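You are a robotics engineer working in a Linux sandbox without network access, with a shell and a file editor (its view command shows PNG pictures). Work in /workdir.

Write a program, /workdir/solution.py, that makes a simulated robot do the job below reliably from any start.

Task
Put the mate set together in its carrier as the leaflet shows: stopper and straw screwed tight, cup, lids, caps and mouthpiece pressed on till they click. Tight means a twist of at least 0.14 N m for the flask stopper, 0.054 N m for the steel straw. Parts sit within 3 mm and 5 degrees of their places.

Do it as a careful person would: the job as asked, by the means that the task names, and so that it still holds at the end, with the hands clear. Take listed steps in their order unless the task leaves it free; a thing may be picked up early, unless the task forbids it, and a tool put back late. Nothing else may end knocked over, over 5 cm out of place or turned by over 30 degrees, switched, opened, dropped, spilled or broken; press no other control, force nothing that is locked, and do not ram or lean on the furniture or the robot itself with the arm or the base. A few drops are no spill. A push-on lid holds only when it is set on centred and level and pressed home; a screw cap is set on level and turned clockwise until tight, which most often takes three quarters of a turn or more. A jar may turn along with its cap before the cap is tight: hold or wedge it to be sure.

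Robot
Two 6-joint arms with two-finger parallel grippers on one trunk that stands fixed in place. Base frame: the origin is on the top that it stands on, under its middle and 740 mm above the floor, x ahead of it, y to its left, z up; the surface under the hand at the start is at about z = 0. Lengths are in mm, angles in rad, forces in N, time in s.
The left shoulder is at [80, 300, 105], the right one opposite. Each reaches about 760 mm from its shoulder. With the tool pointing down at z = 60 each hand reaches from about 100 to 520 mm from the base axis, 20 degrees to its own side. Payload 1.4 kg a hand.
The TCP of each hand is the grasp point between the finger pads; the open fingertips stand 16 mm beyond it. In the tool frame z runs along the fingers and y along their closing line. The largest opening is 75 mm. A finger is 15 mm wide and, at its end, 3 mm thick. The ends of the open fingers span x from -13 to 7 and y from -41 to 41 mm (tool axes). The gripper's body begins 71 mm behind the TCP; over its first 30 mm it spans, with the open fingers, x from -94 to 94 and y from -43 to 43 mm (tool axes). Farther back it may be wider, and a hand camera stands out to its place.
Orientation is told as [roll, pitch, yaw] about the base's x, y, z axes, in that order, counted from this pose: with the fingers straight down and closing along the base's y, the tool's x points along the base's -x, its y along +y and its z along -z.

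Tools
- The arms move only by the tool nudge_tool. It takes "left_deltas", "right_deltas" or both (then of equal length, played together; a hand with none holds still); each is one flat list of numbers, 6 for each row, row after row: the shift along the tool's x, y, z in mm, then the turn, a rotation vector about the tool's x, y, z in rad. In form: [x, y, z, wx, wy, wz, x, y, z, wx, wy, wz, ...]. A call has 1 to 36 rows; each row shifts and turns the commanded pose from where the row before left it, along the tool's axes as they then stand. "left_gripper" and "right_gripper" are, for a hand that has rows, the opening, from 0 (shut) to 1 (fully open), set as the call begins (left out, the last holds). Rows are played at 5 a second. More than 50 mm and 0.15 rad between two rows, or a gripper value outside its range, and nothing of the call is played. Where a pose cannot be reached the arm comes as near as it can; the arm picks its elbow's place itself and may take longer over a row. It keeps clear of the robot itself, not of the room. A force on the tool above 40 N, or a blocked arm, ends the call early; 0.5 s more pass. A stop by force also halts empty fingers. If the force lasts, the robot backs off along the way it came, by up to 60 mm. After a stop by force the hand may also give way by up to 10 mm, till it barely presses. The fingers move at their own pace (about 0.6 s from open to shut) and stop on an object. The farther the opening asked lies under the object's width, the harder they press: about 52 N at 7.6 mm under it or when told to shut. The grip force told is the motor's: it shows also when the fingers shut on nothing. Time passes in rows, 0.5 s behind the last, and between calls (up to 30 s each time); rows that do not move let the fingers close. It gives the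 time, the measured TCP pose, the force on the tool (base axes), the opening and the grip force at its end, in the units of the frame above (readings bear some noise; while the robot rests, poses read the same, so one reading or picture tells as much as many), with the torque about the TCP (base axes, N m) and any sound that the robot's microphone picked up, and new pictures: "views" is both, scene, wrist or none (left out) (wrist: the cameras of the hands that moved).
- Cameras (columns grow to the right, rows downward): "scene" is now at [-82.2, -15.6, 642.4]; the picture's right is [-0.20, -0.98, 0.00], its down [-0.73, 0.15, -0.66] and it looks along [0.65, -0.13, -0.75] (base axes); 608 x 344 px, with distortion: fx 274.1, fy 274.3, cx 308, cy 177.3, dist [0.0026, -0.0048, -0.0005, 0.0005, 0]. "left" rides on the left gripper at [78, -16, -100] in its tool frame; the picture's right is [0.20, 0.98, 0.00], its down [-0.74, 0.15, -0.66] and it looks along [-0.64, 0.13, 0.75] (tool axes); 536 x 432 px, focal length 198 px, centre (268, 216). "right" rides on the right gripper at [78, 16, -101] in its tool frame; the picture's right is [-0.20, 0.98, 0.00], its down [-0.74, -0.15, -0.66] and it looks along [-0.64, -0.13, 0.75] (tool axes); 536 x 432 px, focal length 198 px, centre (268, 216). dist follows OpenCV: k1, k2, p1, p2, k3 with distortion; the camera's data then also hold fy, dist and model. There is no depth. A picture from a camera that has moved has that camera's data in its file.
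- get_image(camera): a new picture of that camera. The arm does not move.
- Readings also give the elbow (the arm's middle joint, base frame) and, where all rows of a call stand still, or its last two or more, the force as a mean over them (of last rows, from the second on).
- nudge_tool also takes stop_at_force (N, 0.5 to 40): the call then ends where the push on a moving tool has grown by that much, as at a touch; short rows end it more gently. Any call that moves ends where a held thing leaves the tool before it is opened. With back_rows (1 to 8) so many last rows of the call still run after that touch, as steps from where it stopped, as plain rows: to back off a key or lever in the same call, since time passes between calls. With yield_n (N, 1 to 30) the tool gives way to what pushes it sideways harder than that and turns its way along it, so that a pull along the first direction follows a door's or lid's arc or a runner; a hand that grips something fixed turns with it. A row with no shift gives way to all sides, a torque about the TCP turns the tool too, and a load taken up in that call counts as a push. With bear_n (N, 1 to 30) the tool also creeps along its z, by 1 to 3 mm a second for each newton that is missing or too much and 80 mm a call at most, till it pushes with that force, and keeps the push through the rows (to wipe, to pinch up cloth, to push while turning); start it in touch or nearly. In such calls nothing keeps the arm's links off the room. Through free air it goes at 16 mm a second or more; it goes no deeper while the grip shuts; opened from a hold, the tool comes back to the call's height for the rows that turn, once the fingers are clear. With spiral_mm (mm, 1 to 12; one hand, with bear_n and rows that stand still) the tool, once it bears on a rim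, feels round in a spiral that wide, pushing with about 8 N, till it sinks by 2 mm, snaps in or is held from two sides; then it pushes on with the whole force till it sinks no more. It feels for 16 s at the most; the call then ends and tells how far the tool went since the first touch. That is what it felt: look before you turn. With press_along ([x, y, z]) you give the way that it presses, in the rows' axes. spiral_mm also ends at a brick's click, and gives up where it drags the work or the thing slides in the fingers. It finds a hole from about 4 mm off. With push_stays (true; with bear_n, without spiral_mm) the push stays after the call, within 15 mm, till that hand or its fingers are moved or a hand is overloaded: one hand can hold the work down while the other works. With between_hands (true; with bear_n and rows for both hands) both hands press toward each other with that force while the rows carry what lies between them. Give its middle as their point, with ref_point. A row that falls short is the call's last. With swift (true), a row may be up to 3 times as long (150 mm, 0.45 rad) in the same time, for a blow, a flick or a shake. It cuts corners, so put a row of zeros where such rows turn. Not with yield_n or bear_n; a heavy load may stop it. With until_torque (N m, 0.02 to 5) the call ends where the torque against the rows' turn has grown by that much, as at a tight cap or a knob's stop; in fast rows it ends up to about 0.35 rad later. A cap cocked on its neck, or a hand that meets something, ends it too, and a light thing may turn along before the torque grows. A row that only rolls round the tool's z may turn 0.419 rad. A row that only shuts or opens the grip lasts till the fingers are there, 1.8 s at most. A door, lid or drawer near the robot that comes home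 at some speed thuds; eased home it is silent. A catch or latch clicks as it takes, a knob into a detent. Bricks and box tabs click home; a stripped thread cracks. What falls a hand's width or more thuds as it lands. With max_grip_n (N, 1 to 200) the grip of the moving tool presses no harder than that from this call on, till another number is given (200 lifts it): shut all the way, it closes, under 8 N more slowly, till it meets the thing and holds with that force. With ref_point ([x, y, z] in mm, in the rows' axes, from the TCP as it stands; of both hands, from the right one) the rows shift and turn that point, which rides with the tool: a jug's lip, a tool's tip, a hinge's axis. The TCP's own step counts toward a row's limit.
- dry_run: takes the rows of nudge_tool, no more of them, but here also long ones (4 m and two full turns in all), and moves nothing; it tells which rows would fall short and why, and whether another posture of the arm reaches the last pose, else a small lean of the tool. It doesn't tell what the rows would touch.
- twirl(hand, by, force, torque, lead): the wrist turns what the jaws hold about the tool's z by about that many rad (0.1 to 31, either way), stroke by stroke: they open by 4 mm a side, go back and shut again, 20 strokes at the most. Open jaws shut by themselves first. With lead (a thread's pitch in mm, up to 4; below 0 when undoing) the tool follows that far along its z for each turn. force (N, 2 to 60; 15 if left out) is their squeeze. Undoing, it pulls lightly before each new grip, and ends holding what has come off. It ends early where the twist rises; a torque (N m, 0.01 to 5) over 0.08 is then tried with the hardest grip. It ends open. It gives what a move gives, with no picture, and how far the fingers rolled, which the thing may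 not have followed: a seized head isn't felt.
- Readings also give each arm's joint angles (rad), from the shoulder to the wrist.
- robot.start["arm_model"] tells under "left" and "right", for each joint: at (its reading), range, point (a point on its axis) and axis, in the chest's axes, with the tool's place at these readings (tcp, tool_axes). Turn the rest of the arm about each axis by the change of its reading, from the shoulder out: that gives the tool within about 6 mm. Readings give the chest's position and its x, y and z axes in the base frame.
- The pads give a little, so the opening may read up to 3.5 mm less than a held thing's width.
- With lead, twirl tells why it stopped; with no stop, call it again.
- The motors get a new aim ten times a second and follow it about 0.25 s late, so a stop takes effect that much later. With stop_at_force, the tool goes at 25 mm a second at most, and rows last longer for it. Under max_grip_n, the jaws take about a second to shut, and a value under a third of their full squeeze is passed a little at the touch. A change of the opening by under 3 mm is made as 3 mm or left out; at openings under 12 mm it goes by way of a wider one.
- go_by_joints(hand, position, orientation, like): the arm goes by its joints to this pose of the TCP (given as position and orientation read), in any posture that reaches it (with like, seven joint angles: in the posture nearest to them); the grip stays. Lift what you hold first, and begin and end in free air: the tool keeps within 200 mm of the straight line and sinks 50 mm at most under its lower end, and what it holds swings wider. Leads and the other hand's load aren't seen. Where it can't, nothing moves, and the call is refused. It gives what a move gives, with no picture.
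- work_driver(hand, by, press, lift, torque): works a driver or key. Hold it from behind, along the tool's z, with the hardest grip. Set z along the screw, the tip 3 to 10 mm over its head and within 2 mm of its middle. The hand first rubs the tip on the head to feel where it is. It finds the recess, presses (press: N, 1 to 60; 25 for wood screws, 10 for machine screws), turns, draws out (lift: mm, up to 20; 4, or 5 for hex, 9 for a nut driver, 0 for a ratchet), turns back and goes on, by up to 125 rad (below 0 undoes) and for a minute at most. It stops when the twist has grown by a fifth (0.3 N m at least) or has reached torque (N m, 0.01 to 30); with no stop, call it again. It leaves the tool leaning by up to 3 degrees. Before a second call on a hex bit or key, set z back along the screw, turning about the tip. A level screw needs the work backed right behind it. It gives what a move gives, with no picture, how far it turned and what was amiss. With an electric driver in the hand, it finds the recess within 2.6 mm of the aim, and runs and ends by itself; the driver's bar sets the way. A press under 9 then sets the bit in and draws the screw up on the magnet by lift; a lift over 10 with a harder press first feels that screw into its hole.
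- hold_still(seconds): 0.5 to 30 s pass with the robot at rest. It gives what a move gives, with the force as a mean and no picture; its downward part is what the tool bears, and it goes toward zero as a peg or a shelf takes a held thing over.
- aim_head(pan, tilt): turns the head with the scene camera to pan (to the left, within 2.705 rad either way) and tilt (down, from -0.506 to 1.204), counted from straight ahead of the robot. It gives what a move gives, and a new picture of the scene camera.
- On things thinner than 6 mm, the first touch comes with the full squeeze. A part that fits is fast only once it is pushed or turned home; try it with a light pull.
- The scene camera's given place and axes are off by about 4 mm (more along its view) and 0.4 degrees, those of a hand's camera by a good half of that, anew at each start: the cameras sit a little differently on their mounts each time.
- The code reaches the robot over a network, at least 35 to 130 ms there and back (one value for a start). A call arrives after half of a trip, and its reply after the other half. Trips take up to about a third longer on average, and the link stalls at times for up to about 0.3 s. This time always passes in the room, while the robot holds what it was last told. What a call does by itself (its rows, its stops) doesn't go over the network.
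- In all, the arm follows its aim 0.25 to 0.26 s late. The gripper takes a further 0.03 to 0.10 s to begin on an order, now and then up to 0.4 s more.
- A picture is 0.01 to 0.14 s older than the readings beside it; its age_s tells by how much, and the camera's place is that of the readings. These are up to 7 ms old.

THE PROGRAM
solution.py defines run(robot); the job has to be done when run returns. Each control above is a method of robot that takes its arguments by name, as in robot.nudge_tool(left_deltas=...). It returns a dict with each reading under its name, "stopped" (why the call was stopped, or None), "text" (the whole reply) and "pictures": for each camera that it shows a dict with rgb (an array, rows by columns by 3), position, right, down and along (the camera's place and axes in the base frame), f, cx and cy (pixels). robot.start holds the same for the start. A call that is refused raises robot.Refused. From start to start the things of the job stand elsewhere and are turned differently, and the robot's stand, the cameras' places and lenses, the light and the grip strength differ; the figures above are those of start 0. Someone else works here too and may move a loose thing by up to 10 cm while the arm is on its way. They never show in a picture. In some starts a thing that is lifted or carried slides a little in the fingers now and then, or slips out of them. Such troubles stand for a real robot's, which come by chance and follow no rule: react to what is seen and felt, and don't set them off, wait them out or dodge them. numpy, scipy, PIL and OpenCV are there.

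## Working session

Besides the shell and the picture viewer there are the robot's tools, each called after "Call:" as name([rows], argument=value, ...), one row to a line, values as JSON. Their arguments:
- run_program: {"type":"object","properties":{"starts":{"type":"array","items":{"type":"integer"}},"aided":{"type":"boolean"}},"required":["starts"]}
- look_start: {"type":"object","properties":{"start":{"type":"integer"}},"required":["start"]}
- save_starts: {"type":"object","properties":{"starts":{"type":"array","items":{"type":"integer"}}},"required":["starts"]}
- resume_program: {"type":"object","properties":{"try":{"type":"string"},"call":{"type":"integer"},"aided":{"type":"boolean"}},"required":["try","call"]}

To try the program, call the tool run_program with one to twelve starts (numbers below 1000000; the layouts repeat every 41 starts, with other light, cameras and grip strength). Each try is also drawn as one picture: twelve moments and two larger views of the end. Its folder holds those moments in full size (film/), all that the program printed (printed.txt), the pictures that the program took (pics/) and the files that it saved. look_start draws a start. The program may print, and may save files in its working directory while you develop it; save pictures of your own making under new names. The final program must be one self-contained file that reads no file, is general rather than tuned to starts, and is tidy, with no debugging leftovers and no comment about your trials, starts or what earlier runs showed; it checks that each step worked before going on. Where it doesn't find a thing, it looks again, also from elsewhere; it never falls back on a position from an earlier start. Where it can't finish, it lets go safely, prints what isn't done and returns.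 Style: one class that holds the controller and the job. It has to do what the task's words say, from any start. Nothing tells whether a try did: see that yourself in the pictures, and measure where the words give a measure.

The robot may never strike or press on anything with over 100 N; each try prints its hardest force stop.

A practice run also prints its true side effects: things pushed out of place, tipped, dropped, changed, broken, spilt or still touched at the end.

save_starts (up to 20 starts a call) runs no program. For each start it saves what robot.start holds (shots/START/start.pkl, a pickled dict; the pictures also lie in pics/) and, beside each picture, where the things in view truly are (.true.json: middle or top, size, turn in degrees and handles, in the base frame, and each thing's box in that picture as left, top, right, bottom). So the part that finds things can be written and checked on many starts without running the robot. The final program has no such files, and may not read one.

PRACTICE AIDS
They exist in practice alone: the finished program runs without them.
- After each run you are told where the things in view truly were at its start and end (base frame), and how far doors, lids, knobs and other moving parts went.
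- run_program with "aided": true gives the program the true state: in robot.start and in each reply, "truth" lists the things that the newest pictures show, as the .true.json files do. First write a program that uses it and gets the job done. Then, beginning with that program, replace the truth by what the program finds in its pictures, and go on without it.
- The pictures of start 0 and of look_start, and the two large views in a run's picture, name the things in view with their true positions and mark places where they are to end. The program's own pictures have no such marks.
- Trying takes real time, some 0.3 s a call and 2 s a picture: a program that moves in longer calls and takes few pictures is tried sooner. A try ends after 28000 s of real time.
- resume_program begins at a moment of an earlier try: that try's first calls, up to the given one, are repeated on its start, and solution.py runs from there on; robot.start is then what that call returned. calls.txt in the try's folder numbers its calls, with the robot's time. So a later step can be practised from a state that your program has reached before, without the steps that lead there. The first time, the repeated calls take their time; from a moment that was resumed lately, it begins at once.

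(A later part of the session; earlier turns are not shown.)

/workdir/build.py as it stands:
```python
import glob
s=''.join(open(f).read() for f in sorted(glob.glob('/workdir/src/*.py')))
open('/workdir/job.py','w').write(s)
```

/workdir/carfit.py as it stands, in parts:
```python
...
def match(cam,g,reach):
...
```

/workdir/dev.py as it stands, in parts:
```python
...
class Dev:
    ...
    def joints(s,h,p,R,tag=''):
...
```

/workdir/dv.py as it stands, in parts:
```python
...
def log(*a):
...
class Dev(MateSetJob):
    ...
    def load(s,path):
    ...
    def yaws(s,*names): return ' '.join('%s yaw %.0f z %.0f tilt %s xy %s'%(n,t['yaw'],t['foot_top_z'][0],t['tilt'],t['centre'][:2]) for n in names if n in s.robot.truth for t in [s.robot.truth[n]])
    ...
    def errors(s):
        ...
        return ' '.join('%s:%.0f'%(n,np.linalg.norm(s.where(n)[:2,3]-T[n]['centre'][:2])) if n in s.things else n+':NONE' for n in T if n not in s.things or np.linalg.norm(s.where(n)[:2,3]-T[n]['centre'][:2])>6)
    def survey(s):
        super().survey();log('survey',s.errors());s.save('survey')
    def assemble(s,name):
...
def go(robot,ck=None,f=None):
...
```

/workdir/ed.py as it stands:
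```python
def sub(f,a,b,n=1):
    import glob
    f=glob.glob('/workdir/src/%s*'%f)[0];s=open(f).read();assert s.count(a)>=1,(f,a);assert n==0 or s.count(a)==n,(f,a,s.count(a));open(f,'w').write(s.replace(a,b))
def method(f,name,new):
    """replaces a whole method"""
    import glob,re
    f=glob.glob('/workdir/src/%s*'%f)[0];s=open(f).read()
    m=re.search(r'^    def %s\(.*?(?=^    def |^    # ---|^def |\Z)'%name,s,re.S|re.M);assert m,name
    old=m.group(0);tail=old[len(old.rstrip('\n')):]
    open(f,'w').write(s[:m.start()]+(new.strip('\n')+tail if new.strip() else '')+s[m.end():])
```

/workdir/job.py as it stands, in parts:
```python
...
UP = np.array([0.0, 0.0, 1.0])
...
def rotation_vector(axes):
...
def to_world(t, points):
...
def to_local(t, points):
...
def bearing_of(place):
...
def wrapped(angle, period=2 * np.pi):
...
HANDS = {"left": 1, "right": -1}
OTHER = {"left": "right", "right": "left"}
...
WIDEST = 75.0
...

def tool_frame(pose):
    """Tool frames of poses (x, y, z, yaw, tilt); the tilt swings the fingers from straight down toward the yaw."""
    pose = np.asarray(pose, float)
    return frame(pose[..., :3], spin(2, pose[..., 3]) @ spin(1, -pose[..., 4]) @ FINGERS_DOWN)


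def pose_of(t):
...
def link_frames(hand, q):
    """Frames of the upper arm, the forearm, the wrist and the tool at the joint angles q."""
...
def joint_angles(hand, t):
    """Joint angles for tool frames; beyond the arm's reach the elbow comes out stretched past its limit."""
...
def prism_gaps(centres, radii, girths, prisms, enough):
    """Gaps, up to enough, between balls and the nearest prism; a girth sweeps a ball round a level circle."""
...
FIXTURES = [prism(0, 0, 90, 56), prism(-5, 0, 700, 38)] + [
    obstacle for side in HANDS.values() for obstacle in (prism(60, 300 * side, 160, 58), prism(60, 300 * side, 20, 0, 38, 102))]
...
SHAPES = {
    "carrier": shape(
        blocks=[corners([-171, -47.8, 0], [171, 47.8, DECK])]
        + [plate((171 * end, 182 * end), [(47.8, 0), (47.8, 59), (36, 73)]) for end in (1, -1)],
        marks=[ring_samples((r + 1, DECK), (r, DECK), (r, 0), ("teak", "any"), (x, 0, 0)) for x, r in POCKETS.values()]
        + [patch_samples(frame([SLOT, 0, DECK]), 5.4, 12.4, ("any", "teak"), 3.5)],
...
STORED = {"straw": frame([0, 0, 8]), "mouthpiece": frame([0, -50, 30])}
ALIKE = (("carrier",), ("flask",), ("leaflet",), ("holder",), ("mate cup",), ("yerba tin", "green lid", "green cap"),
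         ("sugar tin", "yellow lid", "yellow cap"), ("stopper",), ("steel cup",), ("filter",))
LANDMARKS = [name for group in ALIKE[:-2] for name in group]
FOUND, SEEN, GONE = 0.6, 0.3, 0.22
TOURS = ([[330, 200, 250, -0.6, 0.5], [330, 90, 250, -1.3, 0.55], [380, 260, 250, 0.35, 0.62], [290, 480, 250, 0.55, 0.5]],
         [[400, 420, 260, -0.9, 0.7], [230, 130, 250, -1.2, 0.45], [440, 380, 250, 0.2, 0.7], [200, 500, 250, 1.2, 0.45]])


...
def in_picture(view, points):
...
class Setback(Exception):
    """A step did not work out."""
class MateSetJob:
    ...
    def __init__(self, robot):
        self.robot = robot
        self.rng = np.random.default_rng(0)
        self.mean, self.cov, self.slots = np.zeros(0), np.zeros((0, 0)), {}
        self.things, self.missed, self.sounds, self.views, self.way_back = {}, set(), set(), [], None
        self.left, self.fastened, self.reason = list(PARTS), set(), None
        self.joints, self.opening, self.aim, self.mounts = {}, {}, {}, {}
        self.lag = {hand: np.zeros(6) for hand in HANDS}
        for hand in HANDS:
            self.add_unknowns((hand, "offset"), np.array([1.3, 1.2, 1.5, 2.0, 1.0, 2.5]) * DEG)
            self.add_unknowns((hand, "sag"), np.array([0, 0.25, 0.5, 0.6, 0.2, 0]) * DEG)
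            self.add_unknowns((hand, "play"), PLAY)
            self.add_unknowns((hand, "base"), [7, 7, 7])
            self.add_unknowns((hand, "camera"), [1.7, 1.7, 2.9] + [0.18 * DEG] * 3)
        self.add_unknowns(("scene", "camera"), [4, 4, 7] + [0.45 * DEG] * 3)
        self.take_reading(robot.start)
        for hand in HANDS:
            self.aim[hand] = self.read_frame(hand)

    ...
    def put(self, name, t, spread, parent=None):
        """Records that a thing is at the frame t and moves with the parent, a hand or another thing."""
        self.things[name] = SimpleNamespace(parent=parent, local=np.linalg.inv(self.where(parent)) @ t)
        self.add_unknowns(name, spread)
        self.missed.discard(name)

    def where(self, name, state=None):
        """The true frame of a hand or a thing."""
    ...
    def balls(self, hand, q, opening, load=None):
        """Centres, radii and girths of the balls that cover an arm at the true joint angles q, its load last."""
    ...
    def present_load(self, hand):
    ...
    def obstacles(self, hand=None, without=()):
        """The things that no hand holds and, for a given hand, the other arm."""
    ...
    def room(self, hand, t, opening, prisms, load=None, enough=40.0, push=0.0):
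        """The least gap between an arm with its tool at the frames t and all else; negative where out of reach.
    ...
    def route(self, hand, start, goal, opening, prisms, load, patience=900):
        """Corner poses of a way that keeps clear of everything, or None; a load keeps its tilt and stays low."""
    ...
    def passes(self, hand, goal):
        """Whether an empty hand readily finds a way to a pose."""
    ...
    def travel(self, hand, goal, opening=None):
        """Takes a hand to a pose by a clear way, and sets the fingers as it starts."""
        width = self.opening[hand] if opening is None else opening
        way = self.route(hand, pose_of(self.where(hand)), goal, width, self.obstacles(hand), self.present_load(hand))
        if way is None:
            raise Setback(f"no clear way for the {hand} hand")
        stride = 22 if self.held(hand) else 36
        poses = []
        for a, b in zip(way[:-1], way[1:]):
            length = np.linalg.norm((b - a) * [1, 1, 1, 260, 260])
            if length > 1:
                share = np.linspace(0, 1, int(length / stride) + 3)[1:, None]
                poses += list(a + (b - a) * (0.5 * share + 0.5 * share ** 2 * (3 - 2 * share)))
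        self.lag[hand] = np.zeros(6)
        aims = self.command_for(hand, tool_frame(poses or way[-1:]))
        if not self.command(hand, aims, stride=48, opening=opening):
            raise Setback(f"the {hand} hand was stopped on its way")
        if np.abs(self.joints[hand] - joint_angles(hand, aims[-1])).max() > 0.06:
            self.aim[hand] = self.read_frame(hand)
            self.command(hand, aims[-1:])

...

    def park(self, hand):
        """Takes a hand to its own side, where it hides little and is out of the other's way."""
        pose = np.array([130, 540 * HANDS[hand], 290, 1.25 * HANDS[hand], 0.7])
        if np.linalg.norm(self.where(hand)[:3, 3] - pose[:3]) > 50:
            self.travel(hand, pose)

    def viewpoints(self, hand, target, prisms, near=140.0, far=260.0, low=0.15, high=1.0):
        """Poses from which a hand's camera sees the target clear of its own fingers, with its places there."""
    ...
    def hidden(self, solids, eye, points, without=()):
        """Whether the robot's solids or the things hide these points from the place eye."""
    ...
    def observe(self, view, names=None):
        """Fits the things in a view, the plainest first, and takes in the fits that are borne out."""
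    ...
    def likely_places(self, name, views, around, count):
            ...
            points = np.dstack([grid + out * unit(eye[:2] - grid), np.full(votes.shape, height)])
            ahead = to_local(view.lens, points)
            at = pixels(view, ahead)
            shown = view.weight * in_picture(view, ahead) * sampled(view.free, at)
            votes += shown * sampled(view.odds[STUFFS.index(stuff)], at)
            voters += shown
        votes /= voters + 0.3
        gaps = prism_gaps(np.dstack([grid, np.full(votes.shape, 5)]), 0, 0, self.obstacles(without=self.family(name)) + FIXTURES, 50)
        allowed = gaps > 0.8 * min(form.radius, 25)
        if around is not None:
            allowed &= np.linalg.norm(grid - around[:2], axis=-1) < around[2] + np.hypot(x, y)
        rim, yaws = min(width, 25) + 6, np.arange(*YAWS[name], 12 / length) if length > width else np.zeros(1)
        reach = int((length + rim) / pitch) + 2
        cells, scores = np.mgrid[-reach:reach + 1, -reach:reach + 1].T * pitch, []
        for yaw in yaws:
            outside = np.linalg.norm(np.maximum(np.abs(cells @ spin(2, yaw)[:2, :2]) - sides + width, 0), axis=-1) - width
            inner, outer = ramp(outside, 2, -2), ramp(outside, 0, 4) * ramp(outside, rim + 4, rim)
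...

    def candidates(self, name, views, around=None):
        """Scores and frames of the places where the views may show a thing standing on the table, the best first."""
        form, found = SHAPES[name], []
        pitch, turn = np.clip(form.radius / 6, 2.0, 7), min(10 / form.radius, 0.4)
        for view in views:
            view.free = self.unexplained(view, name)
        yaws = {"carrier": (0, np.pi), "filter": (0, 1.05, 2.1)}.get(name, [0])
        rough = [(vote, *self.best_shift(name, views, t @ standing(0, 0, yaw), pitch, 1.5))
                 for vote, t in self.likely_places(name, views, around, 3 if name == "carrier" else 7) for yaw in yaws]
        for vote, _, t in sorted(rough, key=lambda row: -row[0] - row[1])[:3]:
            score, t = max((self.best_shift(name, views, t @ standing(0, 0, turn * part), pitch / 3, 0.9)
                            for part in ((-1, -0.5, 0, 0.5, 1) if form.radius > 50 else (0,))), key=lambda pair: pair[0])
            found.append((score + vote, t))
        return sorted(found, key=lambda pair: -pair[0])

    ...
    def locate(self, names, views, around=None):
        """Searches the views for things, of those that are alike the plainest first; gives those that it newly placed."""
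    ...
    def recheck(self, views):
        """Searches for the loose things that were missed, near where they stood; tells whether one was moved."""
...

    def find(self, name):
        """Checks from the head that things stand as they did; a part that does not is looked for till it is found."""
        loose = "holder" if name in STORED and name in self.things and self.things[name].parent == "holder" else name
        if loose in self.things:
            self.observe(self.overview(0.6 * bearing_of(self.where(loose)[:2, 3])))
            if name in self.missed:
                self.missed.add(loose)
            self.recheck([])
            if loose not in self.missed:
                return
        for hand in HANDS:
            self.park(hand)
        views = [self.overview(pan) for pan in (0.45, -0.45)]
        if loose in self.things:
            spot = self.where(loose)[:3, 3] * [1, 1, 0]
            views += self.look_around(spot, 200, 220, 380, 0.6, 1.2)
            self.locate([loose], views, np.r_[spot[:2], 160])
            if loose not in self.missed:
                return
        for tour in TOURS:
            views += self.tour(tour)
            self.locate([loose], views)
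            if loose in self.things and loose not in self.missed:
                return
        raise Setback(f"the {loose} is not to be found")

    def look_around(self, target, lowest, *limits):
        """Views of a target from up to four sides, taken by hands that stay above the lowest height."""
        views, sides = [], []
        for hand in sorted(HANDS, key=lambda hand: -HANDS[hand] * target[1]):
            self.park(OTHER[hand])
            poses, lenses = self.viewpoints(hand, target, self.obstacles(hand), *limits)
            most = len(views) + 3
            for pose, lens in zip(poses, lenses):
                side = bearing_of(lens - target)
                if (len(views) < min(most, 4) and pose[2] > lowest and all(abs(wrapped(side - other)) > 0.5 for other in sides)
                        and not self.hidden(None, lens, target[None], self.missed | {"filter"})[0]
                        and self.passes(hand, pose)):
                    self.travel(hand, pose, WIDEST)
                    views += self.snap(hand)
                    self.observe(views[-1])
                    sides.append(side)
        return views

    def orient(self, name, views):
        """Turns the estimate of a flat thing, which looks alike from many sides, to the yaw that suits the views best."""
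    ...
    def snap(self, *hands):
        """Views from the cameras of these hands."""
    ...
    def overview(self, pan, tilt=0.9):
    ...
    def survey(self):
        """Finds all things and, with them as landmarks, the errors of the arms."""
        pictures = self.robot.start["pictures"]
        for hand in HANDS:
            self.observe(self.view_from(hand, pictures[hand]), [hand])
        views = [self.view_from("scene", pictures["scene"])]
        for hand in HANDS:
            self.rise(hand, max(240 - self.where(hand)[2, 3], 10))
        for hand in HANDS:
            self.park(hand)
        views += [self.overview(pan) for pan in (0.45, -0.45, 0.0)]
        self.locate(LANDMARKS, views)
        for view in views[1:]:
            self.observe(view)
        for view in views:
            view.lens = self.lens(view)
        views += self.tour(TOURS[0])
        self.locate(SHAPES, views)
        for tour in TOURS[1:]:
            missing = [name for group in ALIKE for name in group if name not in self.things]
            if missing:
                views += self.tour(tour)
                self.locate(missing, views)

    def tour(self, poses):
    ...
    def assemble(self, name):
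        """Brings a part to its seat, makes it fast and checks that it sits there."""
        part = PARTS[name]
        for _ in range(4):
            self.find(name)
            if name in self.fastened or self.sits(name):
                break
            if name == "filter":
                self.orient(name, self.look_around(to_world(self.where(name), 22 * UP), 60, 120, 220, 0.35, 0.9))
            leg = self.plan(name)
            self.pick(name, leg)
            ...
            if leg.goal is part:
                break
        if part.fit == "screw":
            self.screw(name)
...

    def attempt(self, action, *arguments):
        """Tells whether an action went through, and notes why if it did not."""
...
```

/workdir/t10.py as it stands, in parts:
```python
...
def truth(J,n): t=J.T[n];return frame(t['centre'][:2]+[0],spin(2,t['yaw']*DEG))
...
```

```bash
cd /workdir && cp -r src src_ctx9 && python - <<'E'
from ed import *
sub('20','''FOUND, SEEN, GONE = 0.6, 0.3, 0.22
TOURS = ([[330, 200, 250, -0.6, 0.5], [330, 90, 250, -1.3, 0.55], [380, 260, 250, 0.35, 0.62], [290, 480, 250, 0.55, 0.5]],
         [[400, 420, 260, -0.9, 0.7], [230, 130, 250, -1.2, 0.45], [440, 380, 250, 0.2, 0.7], [200, 500, 250, 1.2, 0.45]])
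''','''SURE, FOUND, SEEN, GONE = 0.72, 0.6, 0.3, 0.22
TOUR = np.array([[330, 200, 250, -0.6, 0.5], [330, 90, 250, -1.3, 0.55], [380, 260, 250, 0.35, 0.62], [290, 480, 250, 0.55, 0.5]])
PARK = np.array([180, 670, 310, 1.25, 0.85])
TABLE = np.array([[x, y, 20] for x in range(130, 680, 60) for y in range(-690, 700, 60)], float)
''')
sub('10','''def tool_frame(pose):''','''def sided(hand, poses):
    """Poses that are given for the left hand, for either hand."""
    return poses * [1, HANDS[hand], 1, HANDS[hand], 1]


def tool_frame(pose):''')
sub('50','''        allowed = gaps > 0.8 * min(form.radius, 25)''','''        allowed = (gaps > 0.8 * min(form.radius, 25)) & (grid[..., 0] > 65)''')
sub('50','def candidates(self, name, views, around=None):','def candidates(self, name, views, around=None, count=3):')
sub('50','key=lambda row: -row[0] - row[1])[:3]:','key=lambda row: -row[0] - row[1])[:count]:')
sub('50','''                self.missed.discard(name)
        return placed''','''                (self.missed.discard if score > SURE else self.missed.add)(name)
        return placed''')
method('50','find','''
    def find(self, name):
        """Checks from the head that things stand as they did; a part that does not is looked for till it is found."""
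        loose = "holder" if name in STORED and name in self.things and self.things[name].parent == "holder" else name
        if loose in self.things:
            self.observe(self.overview(0.6 * bearing_of(self.where(loose)[:2, 3])))
            if name in self.missed:
                self.missed.add(loose)
            self.recheck([])
        if loose not in self.things or loose in self.missed:
            for hand in HANDS:
                self.park(hand)
            self.search(loose, [self.overview(pan) for pan in (0.45, -0.45)])

    def search(self, name, views):
        """Looks closely at the places where a thing may be, and then at those that were least seen, till it is found."""
        leads = [(SURE, self.where(name)[:3, 3] * [1, 1, 0])] if name in self.things else []
        seen = 9.0 * (prism_gaps(TABLE, 0, 0, self.obstacles(without=[name]) + FIXTURES, 20) < 10)
        nearness = np.exp(-(np.linalg.norm(TABLE[:, None] - TABLE, axis=-1) / 110) ** 2)
        checked = []
        for turn in range(24):
            for view in views:
                ahead = to_local(view.lens, TABLE)
                shown = in_picture(view, ahead) & ~self.hidden(view.robot, view.lens[:3, 3], TABLE, [name])
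                seen += shown * view.focal[0] ** 2 / np.sum(ahead ** 2, 1)
            leads += [(score, t[:3, 3]) for score, t in self.candidates(name, views, count=9) if score > (FOUND if turn else 0.45)]
            leads = [lead for lead in leads if all(np.linalg.norm(lead[1] - spot) > 30 for spot in checked)]
            if leads and turn % 4 < 3:
                checked.append(max(leads, key=lambda lead: lead[0])[1])
                views = self.look_around(name, checked[-1] + 20 * UP, 3)
                self.missed.add(name)
                for view in views * len(self.locate([name], views, np.r_[checked[-1][:2], 60])):
                    view.lens = view.lens
                if name in self.things and name not in self.missed:
                    return views
            else:
                least = np.argmax(nearness @ np.exp(-seen / 0.4))
                seen += 0.5 * nearness[least]
                views = self.look_around(name, TABLE[least], 1)
        raise Setback(f"the {name} is not to be found")
''')
sub('50','''                for view in views * len(self.locate([name], views, np.r_[checked[-1][:2], 60])):
                    view.lens = view.lens
''','''                self.locate([name], views, np.r_[checked[-1][:2], 60])
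''')
sub('50','''                    return views
            else:''','''                    return
            else:''')
method('50','look_around','''
    def look_around(self, name, target, count):
        """Views of a target from up to so many sides, taken by hands that stay higher than the named thing."""
        views, sides, height = [], [], SHAPES[name].height
        for hand in sorted(HANDS, key=lambda hand: -HANDS[hand] * target[1]):
            most = min(len(views) + 3, count)
            if len(views) < most:
                self.park(OTHER[hand])
                for pose, lens in zip(*self.viewpoints(hand, target, self.obstacles(hand), 120, 180 + 1.5 * height, 0.4, 1.1)):
                    side = bearing_of(lens - target)
                    if (len(views) < most and min(pose[2], lens[2] - 25) > height + 18
                            and all(abs(wrapped(side - other)) > 0.5 for other in sides)
                            and not self.hidden(None, lens, target[None], self.missed | {name})[0] and self.passes(hand, pose)):
                        self.travel(hand, pose, WIDEST)
                        views += self.snap(hand)
                        self.observe(views[-1])
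                        sides.append(side)
        return views
''')
sub('50','''        views += self.tour(TOURS[0])
        self.locate(SHAPES, views)
        for tour in TOURS[1:]:
            missing = [name for group in ALIKE for name in group if name not in self.things]
            if missing:
                views += self.tour(tour)
                self.locate(missing, views)
''','''        for hand in HANDS:
            views += self.tour(hand)
        self.locate(LANDMARKS + ["steel cup"], views)
        for name in sorted(LANDMARKS + ["steel cup", "filter"], key=lambda name: -SHAPES[name].height):
            if name not in self.things or name in self.missed:
                self.attempt(self.search, name, views)
''')
method('50','tour','''
    def tour(self, hand):
        """Views of the table from a hand, and one from the head of what the parked arm hides."""
        views = []
        for pose in sided(hand, TOUR):
            if self.room(hand, tool_frame([pose]), WIDEST, self.obstacles(hand))[0] > 15 and self.passes(hand, pose):
                self.travel(hand, pose, WIDEST)
                views += self.snap(hand)
                self.observe(views[-1])
                if len(views) == 2:
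                    views.append(self.overview(0.9 * HANDS[hand], 1.0))
        self.park(hand)
        return views
''')
method('40','park','''
    def park(self, hand):
        """Takes a hand to its own side, where it hides little and is out of the other's way."""
        if np.linalg.norm(self.where(hand)[:3, 3] - sided(hand, PARK)[:3]) > 50:
            self.travel(hand, sided(hand, PARK))
''')
sub('40','''        way = self.route(hand, pose_of(self.where(hand)), goal, width, self.obstacles(hand), self.present_load(hand))
        if way is None:
            raise Setback(f"no clear way for the {hand} hand")
''','''        for _ in range(4):
            way = self.route(hand, pose_of(self.where(hand)), goal, width, self.obstacles(hand), self.present_load(hand))
            if way is not None:
                break
        else:
            raise Setback(f"no clear way for the {hand} hand")
''')
sub('80','self.orient(name, self.look_around(to_world(self.where(name), 22 * UP), 60, 120, 220, 0.35, 0.9))','self.orient(name, self.look_around(name, to_world(self.where(name), 22 * UP), 4))')
E
python build.py && python - <<'E'
from job import *
for P in (PARK,[130,540,290,1.25,.7],[190,690,310,1.25,.9],[200,700,300,1.25,.9]):
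    q=joint_angles('left',tool_frame(P));print(q.round(2),link_frames('left',q)[1][:3,3].round())
E
ls runs/025_start3/film | head -3
```

```text
[1.26 0.01 1.25 1.03 0.01 0.01] [ 67. 322. 369.]
[ 1.3  -0.36  1.53  1.27  0.03  0.04] [ 41. 229. 352.]
[ 1.25  0.04  1.25  0.95 -0.   -0.  ] [ 70. 330. 369.]
[ 1.23  0.07  1.26  0.91 -0.02 -0.01] [ 73. 336. 368.]
00_0s.png
01_48s.png
02_140s.png
```

View /workdir/runs/025_start3/film.png

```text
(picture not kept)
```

```bash
cd /workdir && python - <<'E'
s=open('dv.py').read()
s=s.replace("    def survey(s):\n","""    def search(s,name,views):
        log(s.robot.n,'SEARCH',name,s.yaws(name));super().search(name,views);log('   ',s.robot.n,'found',name,s.errors())
    def candidates(s,name,views,around=None,count=3):
        c=super().candidates(name,views,around,count);T=s.robot.truth.get(name)
        with open('cands.txt','a') as f: print(s.robot.n,name,len(views),around is not None,' '.join('%.2f/%.0f'%(x,np.linalg.norm(t[:2,3]-T['centre'][:2]) if T else -1) for x,t in c),file=f)
        return c
    def survey(s):
""",1)
open('dv.py','w').write(s)
E
cat > solution.py <<'E'
import sys,os; os.environ['OMP_NUM_THREADS']='1'; sys.path.insert(0,'/workdir')
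from dv import *
def run(robot): go(robot,f=lambda J:J.survey())
E
```

```text
(no output)
```

Call:
run_program(starts=[51,43,19,36,12,5], aided=true)

```text
start 51: the program ran to its end; ended at 115 s after 34 calls; force stops 0; side effects: none; picture: runs/026_start51/film.png
truly, at the start (base frame, mm): mate carrier middle [271.0, 17.0, 37.0], turned -20.0 degrees; red flask middle [546.0, 304.0, 93.0], turned 93.0 degrees; yerba tin middle [180.0, 316.0, 50.0], turned -66.0 degrees; sugar tin middle [606.0, -416.0, 39.0], turned -177.0 degrees; wooden mate cup middle [181.0, -149.0, 44.0], turned -83.0 degrees; flask stopper middle [402.0, -187.0, 16.0], turned -20.0 degrees; steel flask cup middle [394.0, 181.0, 27.0], turned 63.0 degrees; green pouring lid middle [468.0, 491.0, 21.0], turned -60.0 degrees; green spout cap middle [464.0, 242.0, 9.0], turned 174.0 degrees; yellow pouring lid middle [245.0, -370.0, 21.0], turned 138.0 degrees; yellow spout cap middle [336.0, -167.0, 9.0], turned -3.0 degrees; steel straw middle [356.0, -307.0, 72.0], turned -81.0 degrees; blue mouthpiece middle [364.0, -356.0, 42.0], turned -81.0 degrees; straw holder middle [356.0, -307.0, 20.0], turned 9.0 degrees; leaflet middle [594.0, -39.0, 133.0], turned -89.0 degrees
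truly, at the end (base frame, mm): mate carrier middle [271.0, 17.0, 37.0], turned -20.0 degrees; red flask middle [546.0, 304.0, 93.0], turned 93.0 degrees; sugar tin middle [606.0, -416.0, 39.0], turned -177.0 degrees; wooden mate cup middle [181.0, -149.0, 44.0], turned -83.0 degrees; straw filter middle [214.0, -436.0, 26.0], turned 121.0 degrees; flask stopper middle [402.0, -187.0, 16.0], turned -20.0 degrees; steel flask cup middle [394.0, 181.0, 27.0], turned 63.0 degrees; green pouring lid middle [468.0, 491.0, 21.0], turned -60.0 degrees; green spout cap middle [464.0, 242.0, 9.0], turned 174.0 degrees; yellow pouring lid middle [245.0, -370.0, 21.0], turned 138.0 degrees; yellow spout cap middle [336.0, -167.0, 9.0], turned -3.0 degrees; steel straw middle [356.0, -307.0, 72.0], turned -81.0 degrees; blue mouthpiece middle [364.0, -356.0, 42.0], turned -81.0 degrees; straw holder middle [356.0, -307.0, 20.0], turned 9.0 degrees

start 43: the program ran to its end; ended at 121 s after 39 calls; force stops 0; side effects: none; picture: runs/026_start43/film.png
truly, at the start (base frame, mm): mate carrier middle [359.0, 87.0, 37.0], turned 101.0 degrees; red flask middle [374.0, 616.0, 93.0], turned -114.0 degrees; yerba tin middle [186.0, 478.0, 50.0], turned 75.0 degrees; sugar tin middle [386.0, -353.0, 39.0], turned 52.0 degrees; wooden mate cup middle [554.0, -199.0, 44.0], turned -176.0 degrees; straw filter middle [523.0, 55.0, 26.0], turned -117.0 degrees; steel flask cup middle [519.0, 513.0, 27.0], turned 150.0 degrees; green pouring lid middle [374.0, 417.0, 21.0], turned 155.0 degrees; green spout cap middle [509.0, 163.0, 9.0], turned 48.0 degrees; yellow pouring lid middle [290.0, -212.0, 21.0], turned 120.0 degrees; yellow spout cap middle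 [604.0, -263.0, 9.0], turned 150.0 degrees; steel straw middle [403.0, -193.0, 72.0], turned -83.0 degrees; blue mouthpiece middle [409.0, -243.0, 42.0], turned -83.0 degrees; straw holder middle [403.0, -193.0, 20.0], turned 7.0 degrees; leaflet middle [670.0, 147.0, 133.0], turned -91.0 degrees
truly, at the end (base frame, mm): mate carrier middle [359.0, 87.0, 37.0], turned 101.0 degrees; sugar tin middle [386.0, -353.0, 39.0], turned 52.0 degrees; wooden mate cup middle [554.0, -199.0, 44.0], turned -176.0 degrees; straw filter middle [523.0, 55.0, 26.0], turned -117.0 degrees; green spout cap middle [509.0, 163.0, 9.0], turned 48.0 degrees; yellow pouring lid middle [290.0, -212.0, 21.0], turned 120.0 degrees; yellow spout cap middle [604.0, -263.0, 9.0], turned 150.0 degrees; steel straw middle [403.0, -193.0, 72.0], turned -83.0 degrees; blue mouthpiece middle [409.0, -243.0, 42.0], turned -83.0 degrees; leaflet middle [670.0, 147.0, 133.0], turned -91.0 degrees; straw holder middle [403.0, -193.0, 20.0], turned 7.0 degrees

start 19: the program ran to its end; ended at 106 s after 33 calls; force stops 0; side effects: none; picture: runs/026_start19/film.png
truly, at the start (base frame, mm): mate carrier middle [217.0, -138.0, 37.0], turned 88.0 degrees; red flask middle [559.0, 242.0, 93.0], turned -133.0 degrees; yerba tin middle [447.0, 207.0, 50.0], turned -111.0 degrees; sugar tin middle [216.0, -449.0, 39.0], turned 128.0 degrees; wooden mate cup middle [607.0, -403.0, 44.0], turned 41.0 degrees; straw filter middle [450.0, -120.0, 26.0], turned 111.0 degrees; flask stopper middle [219.0, 346.0, 16.0], turned 38.0 degrees; steel flask cup middle [363.0, 108.0, 27.0], turned -145.0 degrees; green pouring lid middle [243.0, 245.0, 21.0], turned -145.0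 degrees; green spout cap middle [519.0, -111.0, 9.0], turned 0.0 degrees; yellow pouring lid middle [626.0, -527.0, 21.0], turned 156.0 degrees; yellow spout cap middle [368.0, -426.0, 9.0], turned 60.0 degrees; steel straw middle [469.0, -334.0, 72.0], turned -83.0 degrees; blue mouthpiece middle [476.0, -384.0, 42.0], turned -83.0 degrees; straw holder middle [469.0, -334.0, 20.0], turned 7.0 degrees
truly, at the end (base frame, mm): mate carrier middle [217.0, -138.0, 37.0], turned 88.0 degrees; red flask middle [559.0, 242.0, 93.0], turned -133.0 degrees; yerba tin middle [447.0, 207.0, 50.0], turned -111.0 degrees; sugar tin middle [216.0, -449.0, 39.0], turned 128.0 degrees; wooden mate cup middle [607.0, -403.0, 44.0], turned 41.0 degrees; straw filter middle [450.0, -120.0, 26.0], turned 111.0 degrees; steel flask cup middle [363.0, 108.0, 27.0], turned -145.0 degrees; green pouring lid middle [243.0, 245.0, 21.0], turned -145.0 degrees; green spout cap middle [519.0, -111.0, 9.0], turned 0.0 degrees; yellow pouring lid middle [626.0, -527.0, 21.0], turned 156.0 degrees; steel straw middle [469.0, -334.0, 72.0], turned -83.0 degrees; blue mouthpiece middle [476.0, -384.0, 42.0], turned -83.0 degrees; straw holder middle [469.0, -334.0, 20.0], turned 7.0 degrees; leaflet middle [660.0, -99.0, 133.0], turned -90.0 degrees

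start 36: the program ran to its end; ended at 113 s after 33 calls; force stops 0; side effects: none; picture: runs/026_start36/film.png
truly, at the start (base frame, mm): mate carrier middle [165.0, 38.0, 37.0], turned 93.0 degrees; red flask middle [129.0, 390.0, 93.0], turned -27.0 degrees; yerba tin middle [513.0, 620.0, 50.0], turned 66.0 degrees; sugar tin middle [449.0, -336.0, 39.0], turned -127.0 degrees; wooden mate cup middle [409.0, 186.0, 44.0], turned -94.0 degrees; straw filter middle [477.0, -24.0, 26.0], turned 126.0 degrees; flask stopper middle [299.0, 98.0, 16.0], turned 81.0 degrees; steel flask cup middle [308.0, 674.0, 27.0], turned 23.0 degrees; green pouring lid middle [351.0, 347.0, 21.0], turned 115.0 degrees; green spout cap middle [459.0, 373.0, 9.0], turned -3.0 degrees; yellow pouring lid middle [450.0, -191.0, 21.0], turned -79.0 degrees; yellow spout cap middle [391.0, 67.0, 9.0], turned 123.0 degrees; steel straw middle [340.0, -121.0, 72.0], turned -111.0 degrees; blue mouthpiece middle [322.0, -167.0, 42.0], turned -111.0 degrees; straw holder middle [340.0, -121.0, 20.0], turned -21.0 degrees; leaflet middle [617.0, 164.0, 133.0], turned -91.0 degrees
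truly, at the end (base frame, mm): mate carrier middle [165.0, 38.0, 37.0], turned 93.0 degrees; yerba tin middle [513.0, 620.0, 50.0], turned 66.0 degrees; sugar tin middle [449.0, -336.0, 39.0], turned -127.0 degrees; wooden mate cup middle [409.0, 186.0, 44.0], turned -94.0 degrees; straw filter middle [477.0, -24.0, 26.0], turned 126.0 degrees; flask stopper middle [299.0, 98.0, 16.0], turned 81.0 degrees; steel flask cup middle [308.0, 674.0, 27.0], turned 23.0 degrees; green pouring lid middle [351.0, 347.0, 21.0], turned 115.0 degrees; green spout cap middle [459.0, 373.0, 9.0], turned -3.0 degrees; yellow pouring lid middle [450.0, -191.0, 21.0], turned -79.0 degrees; yellow spout cap middle [391.0, 67.0, 9.0], turned 123.0 degrees; steel straw middle [340.0, -121.0, 72.0], turned -111.0 degrees; blue mouthpiece middle [322.0, -167.0, 42.0], turned -111.0 degrees; straw holder middle [340.0, -121.0, 20.0], turned -21.0 degrees; leaflet middle [617.0, 164.0, 133.0], turned -91.0 degrees

start 12: the program ran to its end; ended at 115 s after 33 calls; force stops 0; side effects: none; picture: runs/026_start12/film.png
truly, at the start (base frame, mm): mate carrier middle [213.0, -226.0, 37.0], turned 75.0 degrees; red flask middle [424.0, 34.0, 93.0], turned 41.0 degrees; yerba tin middle [259.0, 23.0, 50.0], turned 109.0 degrees; sugar tin middle [370.0, -109.0, 39.0], turned 112.0 degrees; wooden mate cup middle [239.0, -468.0, 44.0], turned 70.0 degrees; straw filter middle [398.0, -171.0, 26.0], turned 120.0 degrees; flask stopper middle [447.0, 265.0, 16.0], turned 23.0 degrees; steel flask cup middle [531.0, 173.0, 27.0], turned 179.0 degrees; green pouring lid middle [415.0, 168.0, 21.0], turned 36.0 degrees; green spout cap middle [349.0, 54.0,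 9.0], turned 179.0 degrees; yellow pouring lid middle [474.0, -197.0, 21.0], turned 141.0 degrees; yellow spout cap middle [499.0, -394.0, 9.0], turned -64.0 degrees; steel straw middle [388.0, -492.0, 72.0], turned -96.0 degrees; blue mouthpiece middle [383.0, -542.0, 42.0], turned -96.0 degrees; straw holder middle [388.0, -492.0, 20.0], turned -6.0 degrees
truly, at the end (base frame, mm): mate carrier middle [213.0, -226.0, 37.0], turned 75.0 degrees; red flask middle [424.0, 34.0, 93.0], turned 41.0 degrees; yerba tin middle [259.0, 23.0, 50.0], turned 109.0 degrees; sugar tin middle [370.0, -109.0, 39.0], turned 112.0 degrees; straw filter middle [398.0, -171.0, 26.0], turned 120.0 degrees; flask stopper middle [447.0, 265.0, 16.0], turned 23.0 degrees; steel flask cup middle [531.0, 173.0, 27.0], turned 179.0 degrees; green pouring lid middle [415.0, 168.0, 21.0], turned 36.0 degrees; green spout cap middle [349.0, 54.0, 9.0], turned 179.0 degrees; yellow pouring lid middle [474.0, -197.0, 21.0], turned 141.0 degrees; yellow spout cap middle [499.0, -394.0, 9.0], turned -64.0 degrees; steel straw middle [388.0, -492.0, 72.0], turned -96.0 degrees; leaflet middle [651.0, -232.0, 133.0], turned -95.0 degrees; straw holder middle [388.0, -492.0, 20.0], turned -6.0 degrees

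start 5: the program ran to its end; ended at 115 s after 33 calls; force stops 0; side effects: none; picture: runs/026_start5/film.png
truly, at the start (base frame, mm): mate carrier middle [242.0, -209.0, 37.0], turned 93.0 degrees; red flask middle [640.0, 147.0, 93.0], turned 130.0 degrees; yerba tin middle [460.0, 92.0, 50.0], turned -139.0 degrees; sugar tin middle [284.0, -488.0, 39.0], turned -29.0 degrees; wooden mate cup middle [463.0, -334.0, 44.0], turned -43.0 degrees; straw filter middle [411.0, -241.0, 26.0], turned 104.0 degrees; flask stopper middle [408.0, -90.0, 16.0], turned 76.0 degrees; steel flask cup middle [377.0, -175.0, 27.0], turned -53.0 degrees; green pouring lid middle [306.0, 169.0, 21.0], turned -157.0 degrees; green spout cap middle [472.0, -16.0, 9.0], turned 91.0 degrees; yellow pouring lid middle [348.0, -318.0, 21.0], turned -169.0 degrees; yellow spout cap middle [589.0, -457.0, 9.0], turned 87.0 degrees; steel straw middle [412.0, -519.0, 72.0], turned -80.0 degrees; blue mouthpiece middle [421.0, -568.0, 42.0], turned -80.0 degrees; straw holder middle [412.0, -519.0, 20.0], turned 10.0 degrees
truly, at the end (base frame, mm): mate carrier middle [242.0, -209.0, 37.0], turned 93.0 degrees; red flask middle [640.0, 147.0, 93.0], turned 130.0 degrees; yerba tin middle [460.0, 92.0, 50.0], turned -139.0 degrees; sugar tin middle [284.0, -488.0, 39.0], turned -29.0 degrees; wooden mate cup middle [463.0, -334.0, 44.0], turned -43.0 degrees; straw filter middle [411.0, -241.0, 26.0], turned 104.0 degrees; flask stopper middle [408.0, -90.0, 16.0], turned 76.0 degrees; steel flask cup middle [377.0, -175.0, 27.0], turned -53.0 degrees; green pouring lid middle [306.0, 169.0, 21.0], turned -157.0 degrees; green spout cap middle [472.0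, -16.0, 9.0], turned 91.0 degrees; yellow pouring lid middle [348.0, -318.0, 21.0], turned -169.0 degrees; yellow spout cap middle [589.0, -457.0, 9.0], turned 87.0 degrees; leaflet middle [667.0, -187.0, 133.0], turned -89.0 degrees
```

```bash
cd /workdir && cat > rv.sh <<'E'
#!/bin/bash
# rv.sh NNN : batch review
for d in runs/$1_start*; do echo "== ${d#runs/}"; grep -h -E "${2:-SETBACK|FAILED|SLIP|LOST|relocated|STRAIGHT|SEARCH|END|^survey|Trace|Error|out of reach|force|blocked}" $d/log.txt | sed 's/^ *//' | cut -c1-${W:-190}; done
E
chmod +x rv.sh; ./rv.sh 026 'SEARCH|found|^survey|Error|FAILED'; for d in runs/026*; do echo; awk '$3>6||$2=="filter"||$4>6' $d/cands.txt | sed 's/ False//; s/ True/ A/' | python -c "
import sys,re
o=[]
for l in sys.stdin:
    m=re.match(r'(\d+) ([a-z ]+) (\d+)( A)? ?(.*)',l);c=m.group(5).split();o.append('%s%s:%s'%(''.join(w[:2] for w in m.group(2).split()),m.group(4) or '',' '.join(c[:1]+[x for x in c[1:] if abs(int(x.split('/')[1])-int(c[0].split('/')[1]))>20][:1])))
print(' | '.join(o))"; done
```

```text
== 026_start12
27 SEARCH filter filter yaw 120 z 0 tilt 0 xy [398.0, -171.0]
33 found filter leaflet:6
survey leaflet:6
== 026_start19
27 SEARCH filter filter yaw 111 z 0 tilt 0 xy [450.0, -120.0]
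33 found filter 
survey 
== 026_start36
27 SEARCH filter filter yaw 126 z 0 tilt 0 xy [477.0, -24.0]
33 found filter steel cup:7
survey steel cup:7
== 026_start43
27 SEARCH steel cup steel cup yaw 150 z 0 tilt 0 xy [519.0, 513.0]
33 found steel cup filter:NONE
33 SEARCH filter filter yaw -117 z 0 tilt 0 xy [523.0, 55.0]
39 found filter 
survey 
== 026_start5
27 SEARCH filter filter yaw 104 z 0 tilt 0 xy [411.0, -241.0]
33 found filter 
survey 
== 026_start51
27 SEARCH filter filter yaw 121 z 0 tilt 0 xy [214.0, -436.0]
34 found filter 
survey 

ca:1.51/4 1.27/29 | fl:1.44/7 1.00/42 | le:1.35/-1 | ho:1.09/5 | macu:1.37/5 0.56/501 | yeti:1.04/4 0.90/220 | grli:1.49/7 0.61/213 | grca:1.61/7 1.13/124 | yeti:1.03/4 0.90/220 | grli:1.49/7 0.61/213 | yeti:1.03/4 0.24/269 | suti:1.22/4 0.94/321 | yeli:1.29/5 0.89/133 | yeca:1.57/7 1.02/322 | suti:1.22/4 0.81/142 | yeli:1.29/5 0.89/133 | suti:1.22/4 0.65/36 | st:1.38/10 0.17/254 | ca:1.60/4 1.32/31 | fl:1.61/4 0.29/66 | le:1.54/5 0.49/101 | ho:1.20/5 0.10/1156 | macu:1.43/5 0.17/502 | yeti:1.27/2 0.35/55 | grli:1.67/4 | grca:2.10/4 | yeti:1.27/2 0.35/55 | grli:1.67/4 | yeti:1.27/2 0.35/55 | suti:1.49/3 0.32/53 | yeli:1.55/4 0.22/162 | yeca:1.90/4 0.28/371 | suti:1.49/3 0.32/53 | yeli:1.55/4 0.22/162 | suti:1.49/3 0.32/53 | st:1.53/4 0.14/304 | stcu:1.09/4 0.38/348 | fi:1.20/4 0.58/489 | fi A:1.31/3

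ca:1.53/3 1.29/25 | fl:1.25/9 0.94/48 | le:1.34/-1 | ho:1.32/7 | macu:1.38/10 0.49/119 | yeti:1.44/5 0.97/210 | grli:1.56/3 1.05/202 | grca:1.81/6 1.29/337 | yeti:1.44/5 0.97/210 | grli:1.56/3 1.05/202 | yeti:1.44/5 0.77/44 | suti:1.26/7 0.86/152 | yeli:1.36/11 0.74/419 | yeca:1.61/6 1.03/149 | suti:1.26/7 0.84/413 | yeli:1.36/11 0.74/419 | suti:1.26/7 0.57/32 | st:1.48/3 0.30/1136 | ca:1.63/1 1.34/25 | fl:1.54/5 0.45/89 | le:1.52/5 0.42/176 | ho:1.52/5 | macu:1.50/6 0.28/77 | yeti:1.61/4 0.41/49 | grli:1.66/2 0.09/442 | grca:2.07/4 0.20/347 | yeti:1.61/4 0.41/49 | grli:1.66/2 0.09/442 | yeti:1.61/4 0.41/49 | suti:1.29/4 0.53/110 | yeli:1.51/5 0.17/286 | yeca:1.76/5 0.55/304 | suti:1.29/4 0.53/110 | yeli:1.51/5 0.17/286 | suti:1.29/4 0.53/110 | st:1.15/4 0.27/1137 | stcu:1.09/4 0.27/912 | fi:1.21/4 0.60/385 | fi A:1.12/4

ca:1.51/5 0.79/634 | fl:0.53/36 0.36/157 | le:1.35/2 0.52/716 | ho:1.30/6 0.37/454 | macu:1.49/3 0.59/555 | yeti:1.24/2 0.92/315 | grli:1.44/2 1.16/320 | grca:1.74/2 1.10/113 | yeti:1.24/2 0.91/315 | grli:1.44/2 1.16/320 | yeti:1.24/2 0.79/103 | suti:1.33/10 0.89/403 | yeli:1.31/9 1.10/139 | yeca:1.56/4 1.05/409 | suti:1.33/10 0.82/149 | yeli:1.31/9 1.10/139 | yeli:1.31/9 0.21/167 | st:1.55/3 0.61/441 | ca:1.51/1 0.51/781 | fl:1.20/0 0.26/292 | le:1.52/2 0.43/739 | ho:1.47/0 0.22/472 | macu:1.58/0 0.18/417 | yeti:1.46/3 0.31/111 | grli:1.62/1 0.24/306 | grca:2.01/1 0.38/281 | yeti:1.46/3 0.31/111 | grli:1.62/1 0.24/306 | yeti:1.46/3 0.31/111 | suti:1.49/0 0.46/37 | yeli:1.50/2 0.25/259 | yeca:1.87/1 0.56/282 | suti:1.49/0 0.46/37 | yeli:1.50/2 0.25/259 | suti:1.49/0 0.46/37 | st:1.67/1 0.17/369 | stcu:0.80/3 0.38/346 | fi:0.89/1 0.67/438 | fi A:0.86/1

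ca:1.48/1 0.52/832 | fl:1.08/7 0.81/49 | le:1.34/6 0.49/840 | ho:1.09/2 | macu:1.49/4 0.47/797 | yeti:0.95/197 0.89/464 | grli:1.48/5 0.55/300 | grca:1.80/5 1.19/297 | yeti:0.95/197 0.81/5 | grli:1.48/5 0.39/198 | yeti:0.81/5 0.48/40 | suti:1.26/3 0.87/171 | yeli:1.32/1 0.92/166 | yeca:1.50/2 0.98/234 | suti:1.26/3 0.87/171 | yeli:1.32/1 0.92/166 | suti:1.26/3 0.71/37 | st:1.54/3 0.22/1154 | ca:1.66/1 0.55/872 | fl:1.33/3 0.43/212 | le:1.52/2 0.43/778 | ho:1.31/1 0.14/303 | macu:1.61/2 0.23/118 | yeti:1.27/2 0.29/224 | grli:1.58/1 0.10/297 | grca:2.03/2 0.14/470 | yeti:1.27/2 0.29/224 | grli:1.58/1 0.10/297 | yeti:1.27/2 0.29/224 | suti:1.28/0 0.37/39 | yeli:1.42/1 0.17/157 | yeca:1.70/3 0.44/304 | suti:1.28/0 0.37/39 | yeli:1.42/1 0.17/157 | suti:1.28/0 0.37/39 | st:1.35/2 0.29/383 | stcu:0.63/3 0.38/310 | stcu:0.63/3 0.38/310 | stcu A:1.10/2 0.19/52 | fi:0.78/1 0.58/516 | fi A:1.09/2

ca:1.52/2 0.63/658 | fl:1.39/11 0.88/56 | le:1.31/-1 | ho:1.29/5 0.19/1126 | macu:1.53/5 0.48/440 | yeti:1.48/5 0.96/175 | grli:1.61/3 1.04/167 | grca:1.88/5 1.24/119 | yeti:1.48/5 0.96/175 | grli:1.61/3 1.04/167 | yeti:1.48/5 0.75/41 | suti:1.36/7 0.90/300 | yeli:1.26/4 1.07/176 | yeca:1.53/9 1.13/280 | suti:1.36/7 0.82/184 | yeli:1.26/4 1.07/176 | yeli:1.26/4 0.18/1084 | st:1.38/4 0.15/353 | ca:1.66/0 1.33/26 | fl:1.57/3 0.37/119 | le:1.53/2 0.52/104 | ho:1.38/2 0.20/1091 | macu:1.71/2 0.09/303 | yeti:1.70/2 0.29/76 | grli:1.75/1 0.09/236 | grca:2.13/2 0.08/124 | yeti:1.70/2 0.29/76 | grli:1.75/1 0.09/236 | yeti:1.70/2 0.29/76 | suti:1.44/1 0.46/41 | yeli:1.55/1 0.22/270 | yeca:1.76/2 0.25/301 | suti:1.44/1 0.46/41 | yeli:1.55/1 0.22/270 | suti:1.44/1 0.46/41 | st:1.70/1 0.29/365 | stcu:0.95/2 0.30/582 | fi:1.05/0 0.61/340 | fi A:1.10/2

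ca:1.44/3 1.17/28 | fl:1.24/9 0.86/44 | le:1.31/8 0.52/693 | ho:1.21/5 0.51/1019 | macu:1.10/5 0.44/481 | yeti:1.09/5 0.81/330 | grli:1.15/9 0.62/341 | grca:1.74/9 1.08/303 | yeti:1.09/5 0.81/330 | grli:1.15/9 0.62/341 | yeti:1.09/5 0.41/45 | suti:1.25/7 1.00/351 | yeli:1.42/4 1.15/355 | yeca:1.63/6 1.09/217 | suti:1.25/7 0.90/367 | yeli:1.42/4 1.15/355 | suti:1.25/7 0.79/54 | st:1.40/6 0.21/552 | ca:1.69/1 1.31/27 | fl:1.46/3 0.26/258 | le:1.60/3 0.56/693 | ho:1.37/2 0.34/1028 | macu:1.31/3 0.21/558 | yeti:1.24/3 0.51/168 | grli:1.45/3 0.09/254 | grca:1.91/3 0.41/263 | yeti:1.24/3 0.51/168 | grli:1.45/3 0.09/254 | yeti:1.24/3 0.51/168 | suti:1.50/5 0.64/60 | yeli:1.52/3 0.27/345 | yeca:1.89/2 0.41/439 | suti:1.50/5 0.64/60 | yeli:1.52/3 0.27/345 | suti:1.50/5 0.64/60 | st:1.66/3 0.23/525 | stcu:0.84/3 0.40/202 | fi:0.96/3 0.64/279 | fi A:1.10/3
```

```bash
cd /workdir && cat > solution.py <<'E'
import sys,os; os.environ['OMP_NUM_THREADS']='1'; sys.path.insert(0,'/workdir')
from dv import *
def probe(J):
    J.survey();rng=np.random.default_rng(1);out=[]
    R=J.robot._r
    for other in ([330,-60,260,.6,.7],[260,-20,250,1.3,.9],[420,-150,270,0,.8],[180,-670,310,-1.25,.85]):
      J.park('left')
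      if not J.attempt(J.travel,'right',np.array(other,float)): continue
      C=J.balls('right',J.joints['right'],75)[0]
      for mine in ([330,330,260,-.3,.7],[220,250,250,-1.0,.6],[450,250,300,-.8,1.0]):
        if not J.attempt(J.travel,'left',np.array(mine,float)): continue
        for k in range(22):
            for _ in range(300):
                a=pose_of(J.aim['left']);b=np.r_[C[rng.integers(len(C)) if k%2 else rng.integers(20)]+rng.normal(size=3)*[110,60,70],rng.uniform(-2.2,.6),rng.uniform(.2,1.4)]
                P=np.linspace(a,b,37);q=joint_angles('left',tool_frame(P));ok=np.minimum(q-JOINT_LOW,JOINT_HIGH-q).min(1)>.03
                n=np.cumprod(ok).sum();A=J.balls('left',q[:n],75);B=J.balls('right',J.joints['right'],75)
                g=(np.linalg.norm(A[0][:,:,None]-B[0],axis=-1)-A[1][:,None]-B[1]).min((1,2)) if n else [99]
                if n>10 and min(g)<10: break
            T=tool_frame(np.linspace(a,P[n-1],37));T[0]=J.aim['left'];S=np.linalg.inv(T[:-1])@T[1:]
            rows=np.c_[S[:,:3,3],rotation_vector(S[:,:3,:3])]
            try: r=R.dry_run(left_deltas=[float(v) for v in rows.ravel()]);t=r['text']
            except R.Refused as e: t='REFUSED '+str(e)
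            out.append((T[1:],J.joints['right'].copy(),t))
    pickle.dump(out,open('dry.pkl','wb'))
def run(robot): go(robot,f=probe)
E
```

```text
(no output)
```

Call:
run_program(starts=[1], aided=true)

```text
start 1: the program ran to its end; ended at 207 s after 224 calls; force stops 0; side effects: none; picture: runs/027_start1/film.png
truly, at the start (base frame, mm): mate carrier middle [290.0, -52.0, 37.0], turned 178.0 degrees; red flask middle [443.0, 326.0, 93.0], turned -100.0 degrees; yerba tin middle [436.0, 413.0, 50.0], turned -22.0 degrees; sugar tin middle [413.0, -471.0, 39.0], turned 109.0 degrees; wooden mate cup middle [583.0, -323.0, 44.0], turned 77.0 degrees; straw filter middle [515.0, -51.0, 26.0], turned 78.0 degrees; flask stopper middle [363.0, 211.0, 16.0], turned 170.0 degrees; steel flask cup middle [531.0, 311.0, 27.0], turned 159.0 degrees; green pouring lid middle [232.0, 263.0, 21.0], turned -69.0 degrees; yellow pouring lid middle [278.0, -162.0, 21.0], turned -72.0 degrees; yellow spout cap middle [523.0, -211.0, 9.0], turned 69.0 degrees; steel straw middle [455.0, -323.0, 72.0], turned -88.0 degrees; blue mouthpiece middle [456.0, -373.0, 42.0], turned -88.0 degrees; straw holder middle [455.0, -323.0, 20.0], turned 2.0 degrees; leaflet middle [667.0, -40.0, 133.0], turned -89.0 degrees
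truly, at the end (base frame, mm): mate carrier middle [290.0, -52.0, 37.0], turned 178.0 degrees; red flask middle [443.0, 326.0, 93.0], turned -100.0 degrees; yerba tin middle [436.0, 413.0, 50.0], turned -22.0 degrees; sugar tin middle [413.0, -471.0, 39.0], turned 109.0 degrees; wooden mate cup middle [583.0, -323.0, 44.0], turned 77.0 degrees; straw filter middle [515.0, -51.0, 26.0], turned 78.0 degrees; flask stopper middle [363.0, 211.0, 16.0], turned 170.0 degrees; steel flask cup middle [531.0, 311.0, 27.0], turned 159.0 degrees; green pouring lid middle [232.0, 263.0, 21.0], turned -69.0 degrees; green spout cap middle [618.0, 409.0, 9.0], turned -150.0 degrees; yellow pouring lid middle [278.0, -162.0, 21.0], turned -72.0 degrees; yellow spout cap middle [523.0, -211.0, 9.0], turned 69.0 degrees; steel straw middle [455.0, -323.0, 72.0], turned -88.0 degrees; blue mouthpiece middle [456.0, -373.0, 42.0], turned -88.0 degrees; leaflet middle [667.0, -40.0, 133.0], turned -89.0 degrees
```

```bash
cd /workdir && ./rv.sh 027; python -c "
import pickle
D=pickle.load(open('runs/027_start1/dry.pkl','rb'));print(len(D))
for d in D[:3]+D[100:102]: print(d[2][:500]);print()"
```

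```text
== 027_start1
27 SEARCH filter filter yaw 78 z 0 tilt 0 xy [515.0, -51.0]
survey 
35 FAILED travel no clear way for the left hand
39 FAILED travel no clear way for the left hand
43 FAILED travel no clear way for the left hand
47 FAILED travel no clear way for the left hand
END  | left ['sugar tin', 'yerba tin', 'flask', 'filter', 'mate cup', 'straw', 'stopper', 'yellow lid', 'green lid', 'steel cup', 'mouthpiece', 'yellow cap', 'green cap'] | 
176
left hand would fall short: row 35, 36 (row 35: the arm would meet the other arm; short by 11.0 mm and 0.017 rad; no clear posture reaches the last pose from here; it does with the tool turned by [-0.087, -0.209, 0.122] rad about the base axes)

every row is in reach

left hand would fall short: row 33, 34, 35, 36 (row 33: the arm would meet the other arm; short by 10.0 mm and 0.0 rad; no clear posture reaches the last pose from here; it does with the tool turned by [-0.244, -0.471, 0.0] rad about the base axes)

left hand would fall short: row 36 (row 36: the arm would meet the other arm; short by 13.0 mm and 0.017 rad; no clear posture reaches the last pose from here)

left hand would fall short: row 33, 34, 35, 36 (row 33: the arm would meet the other arm; short by 5.0 mm and 0.0 rad; no clear posture reaches the last pose from here; it does with the tool turned by [-0.017, -0.209, 0.14] rad about the base axes)
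```

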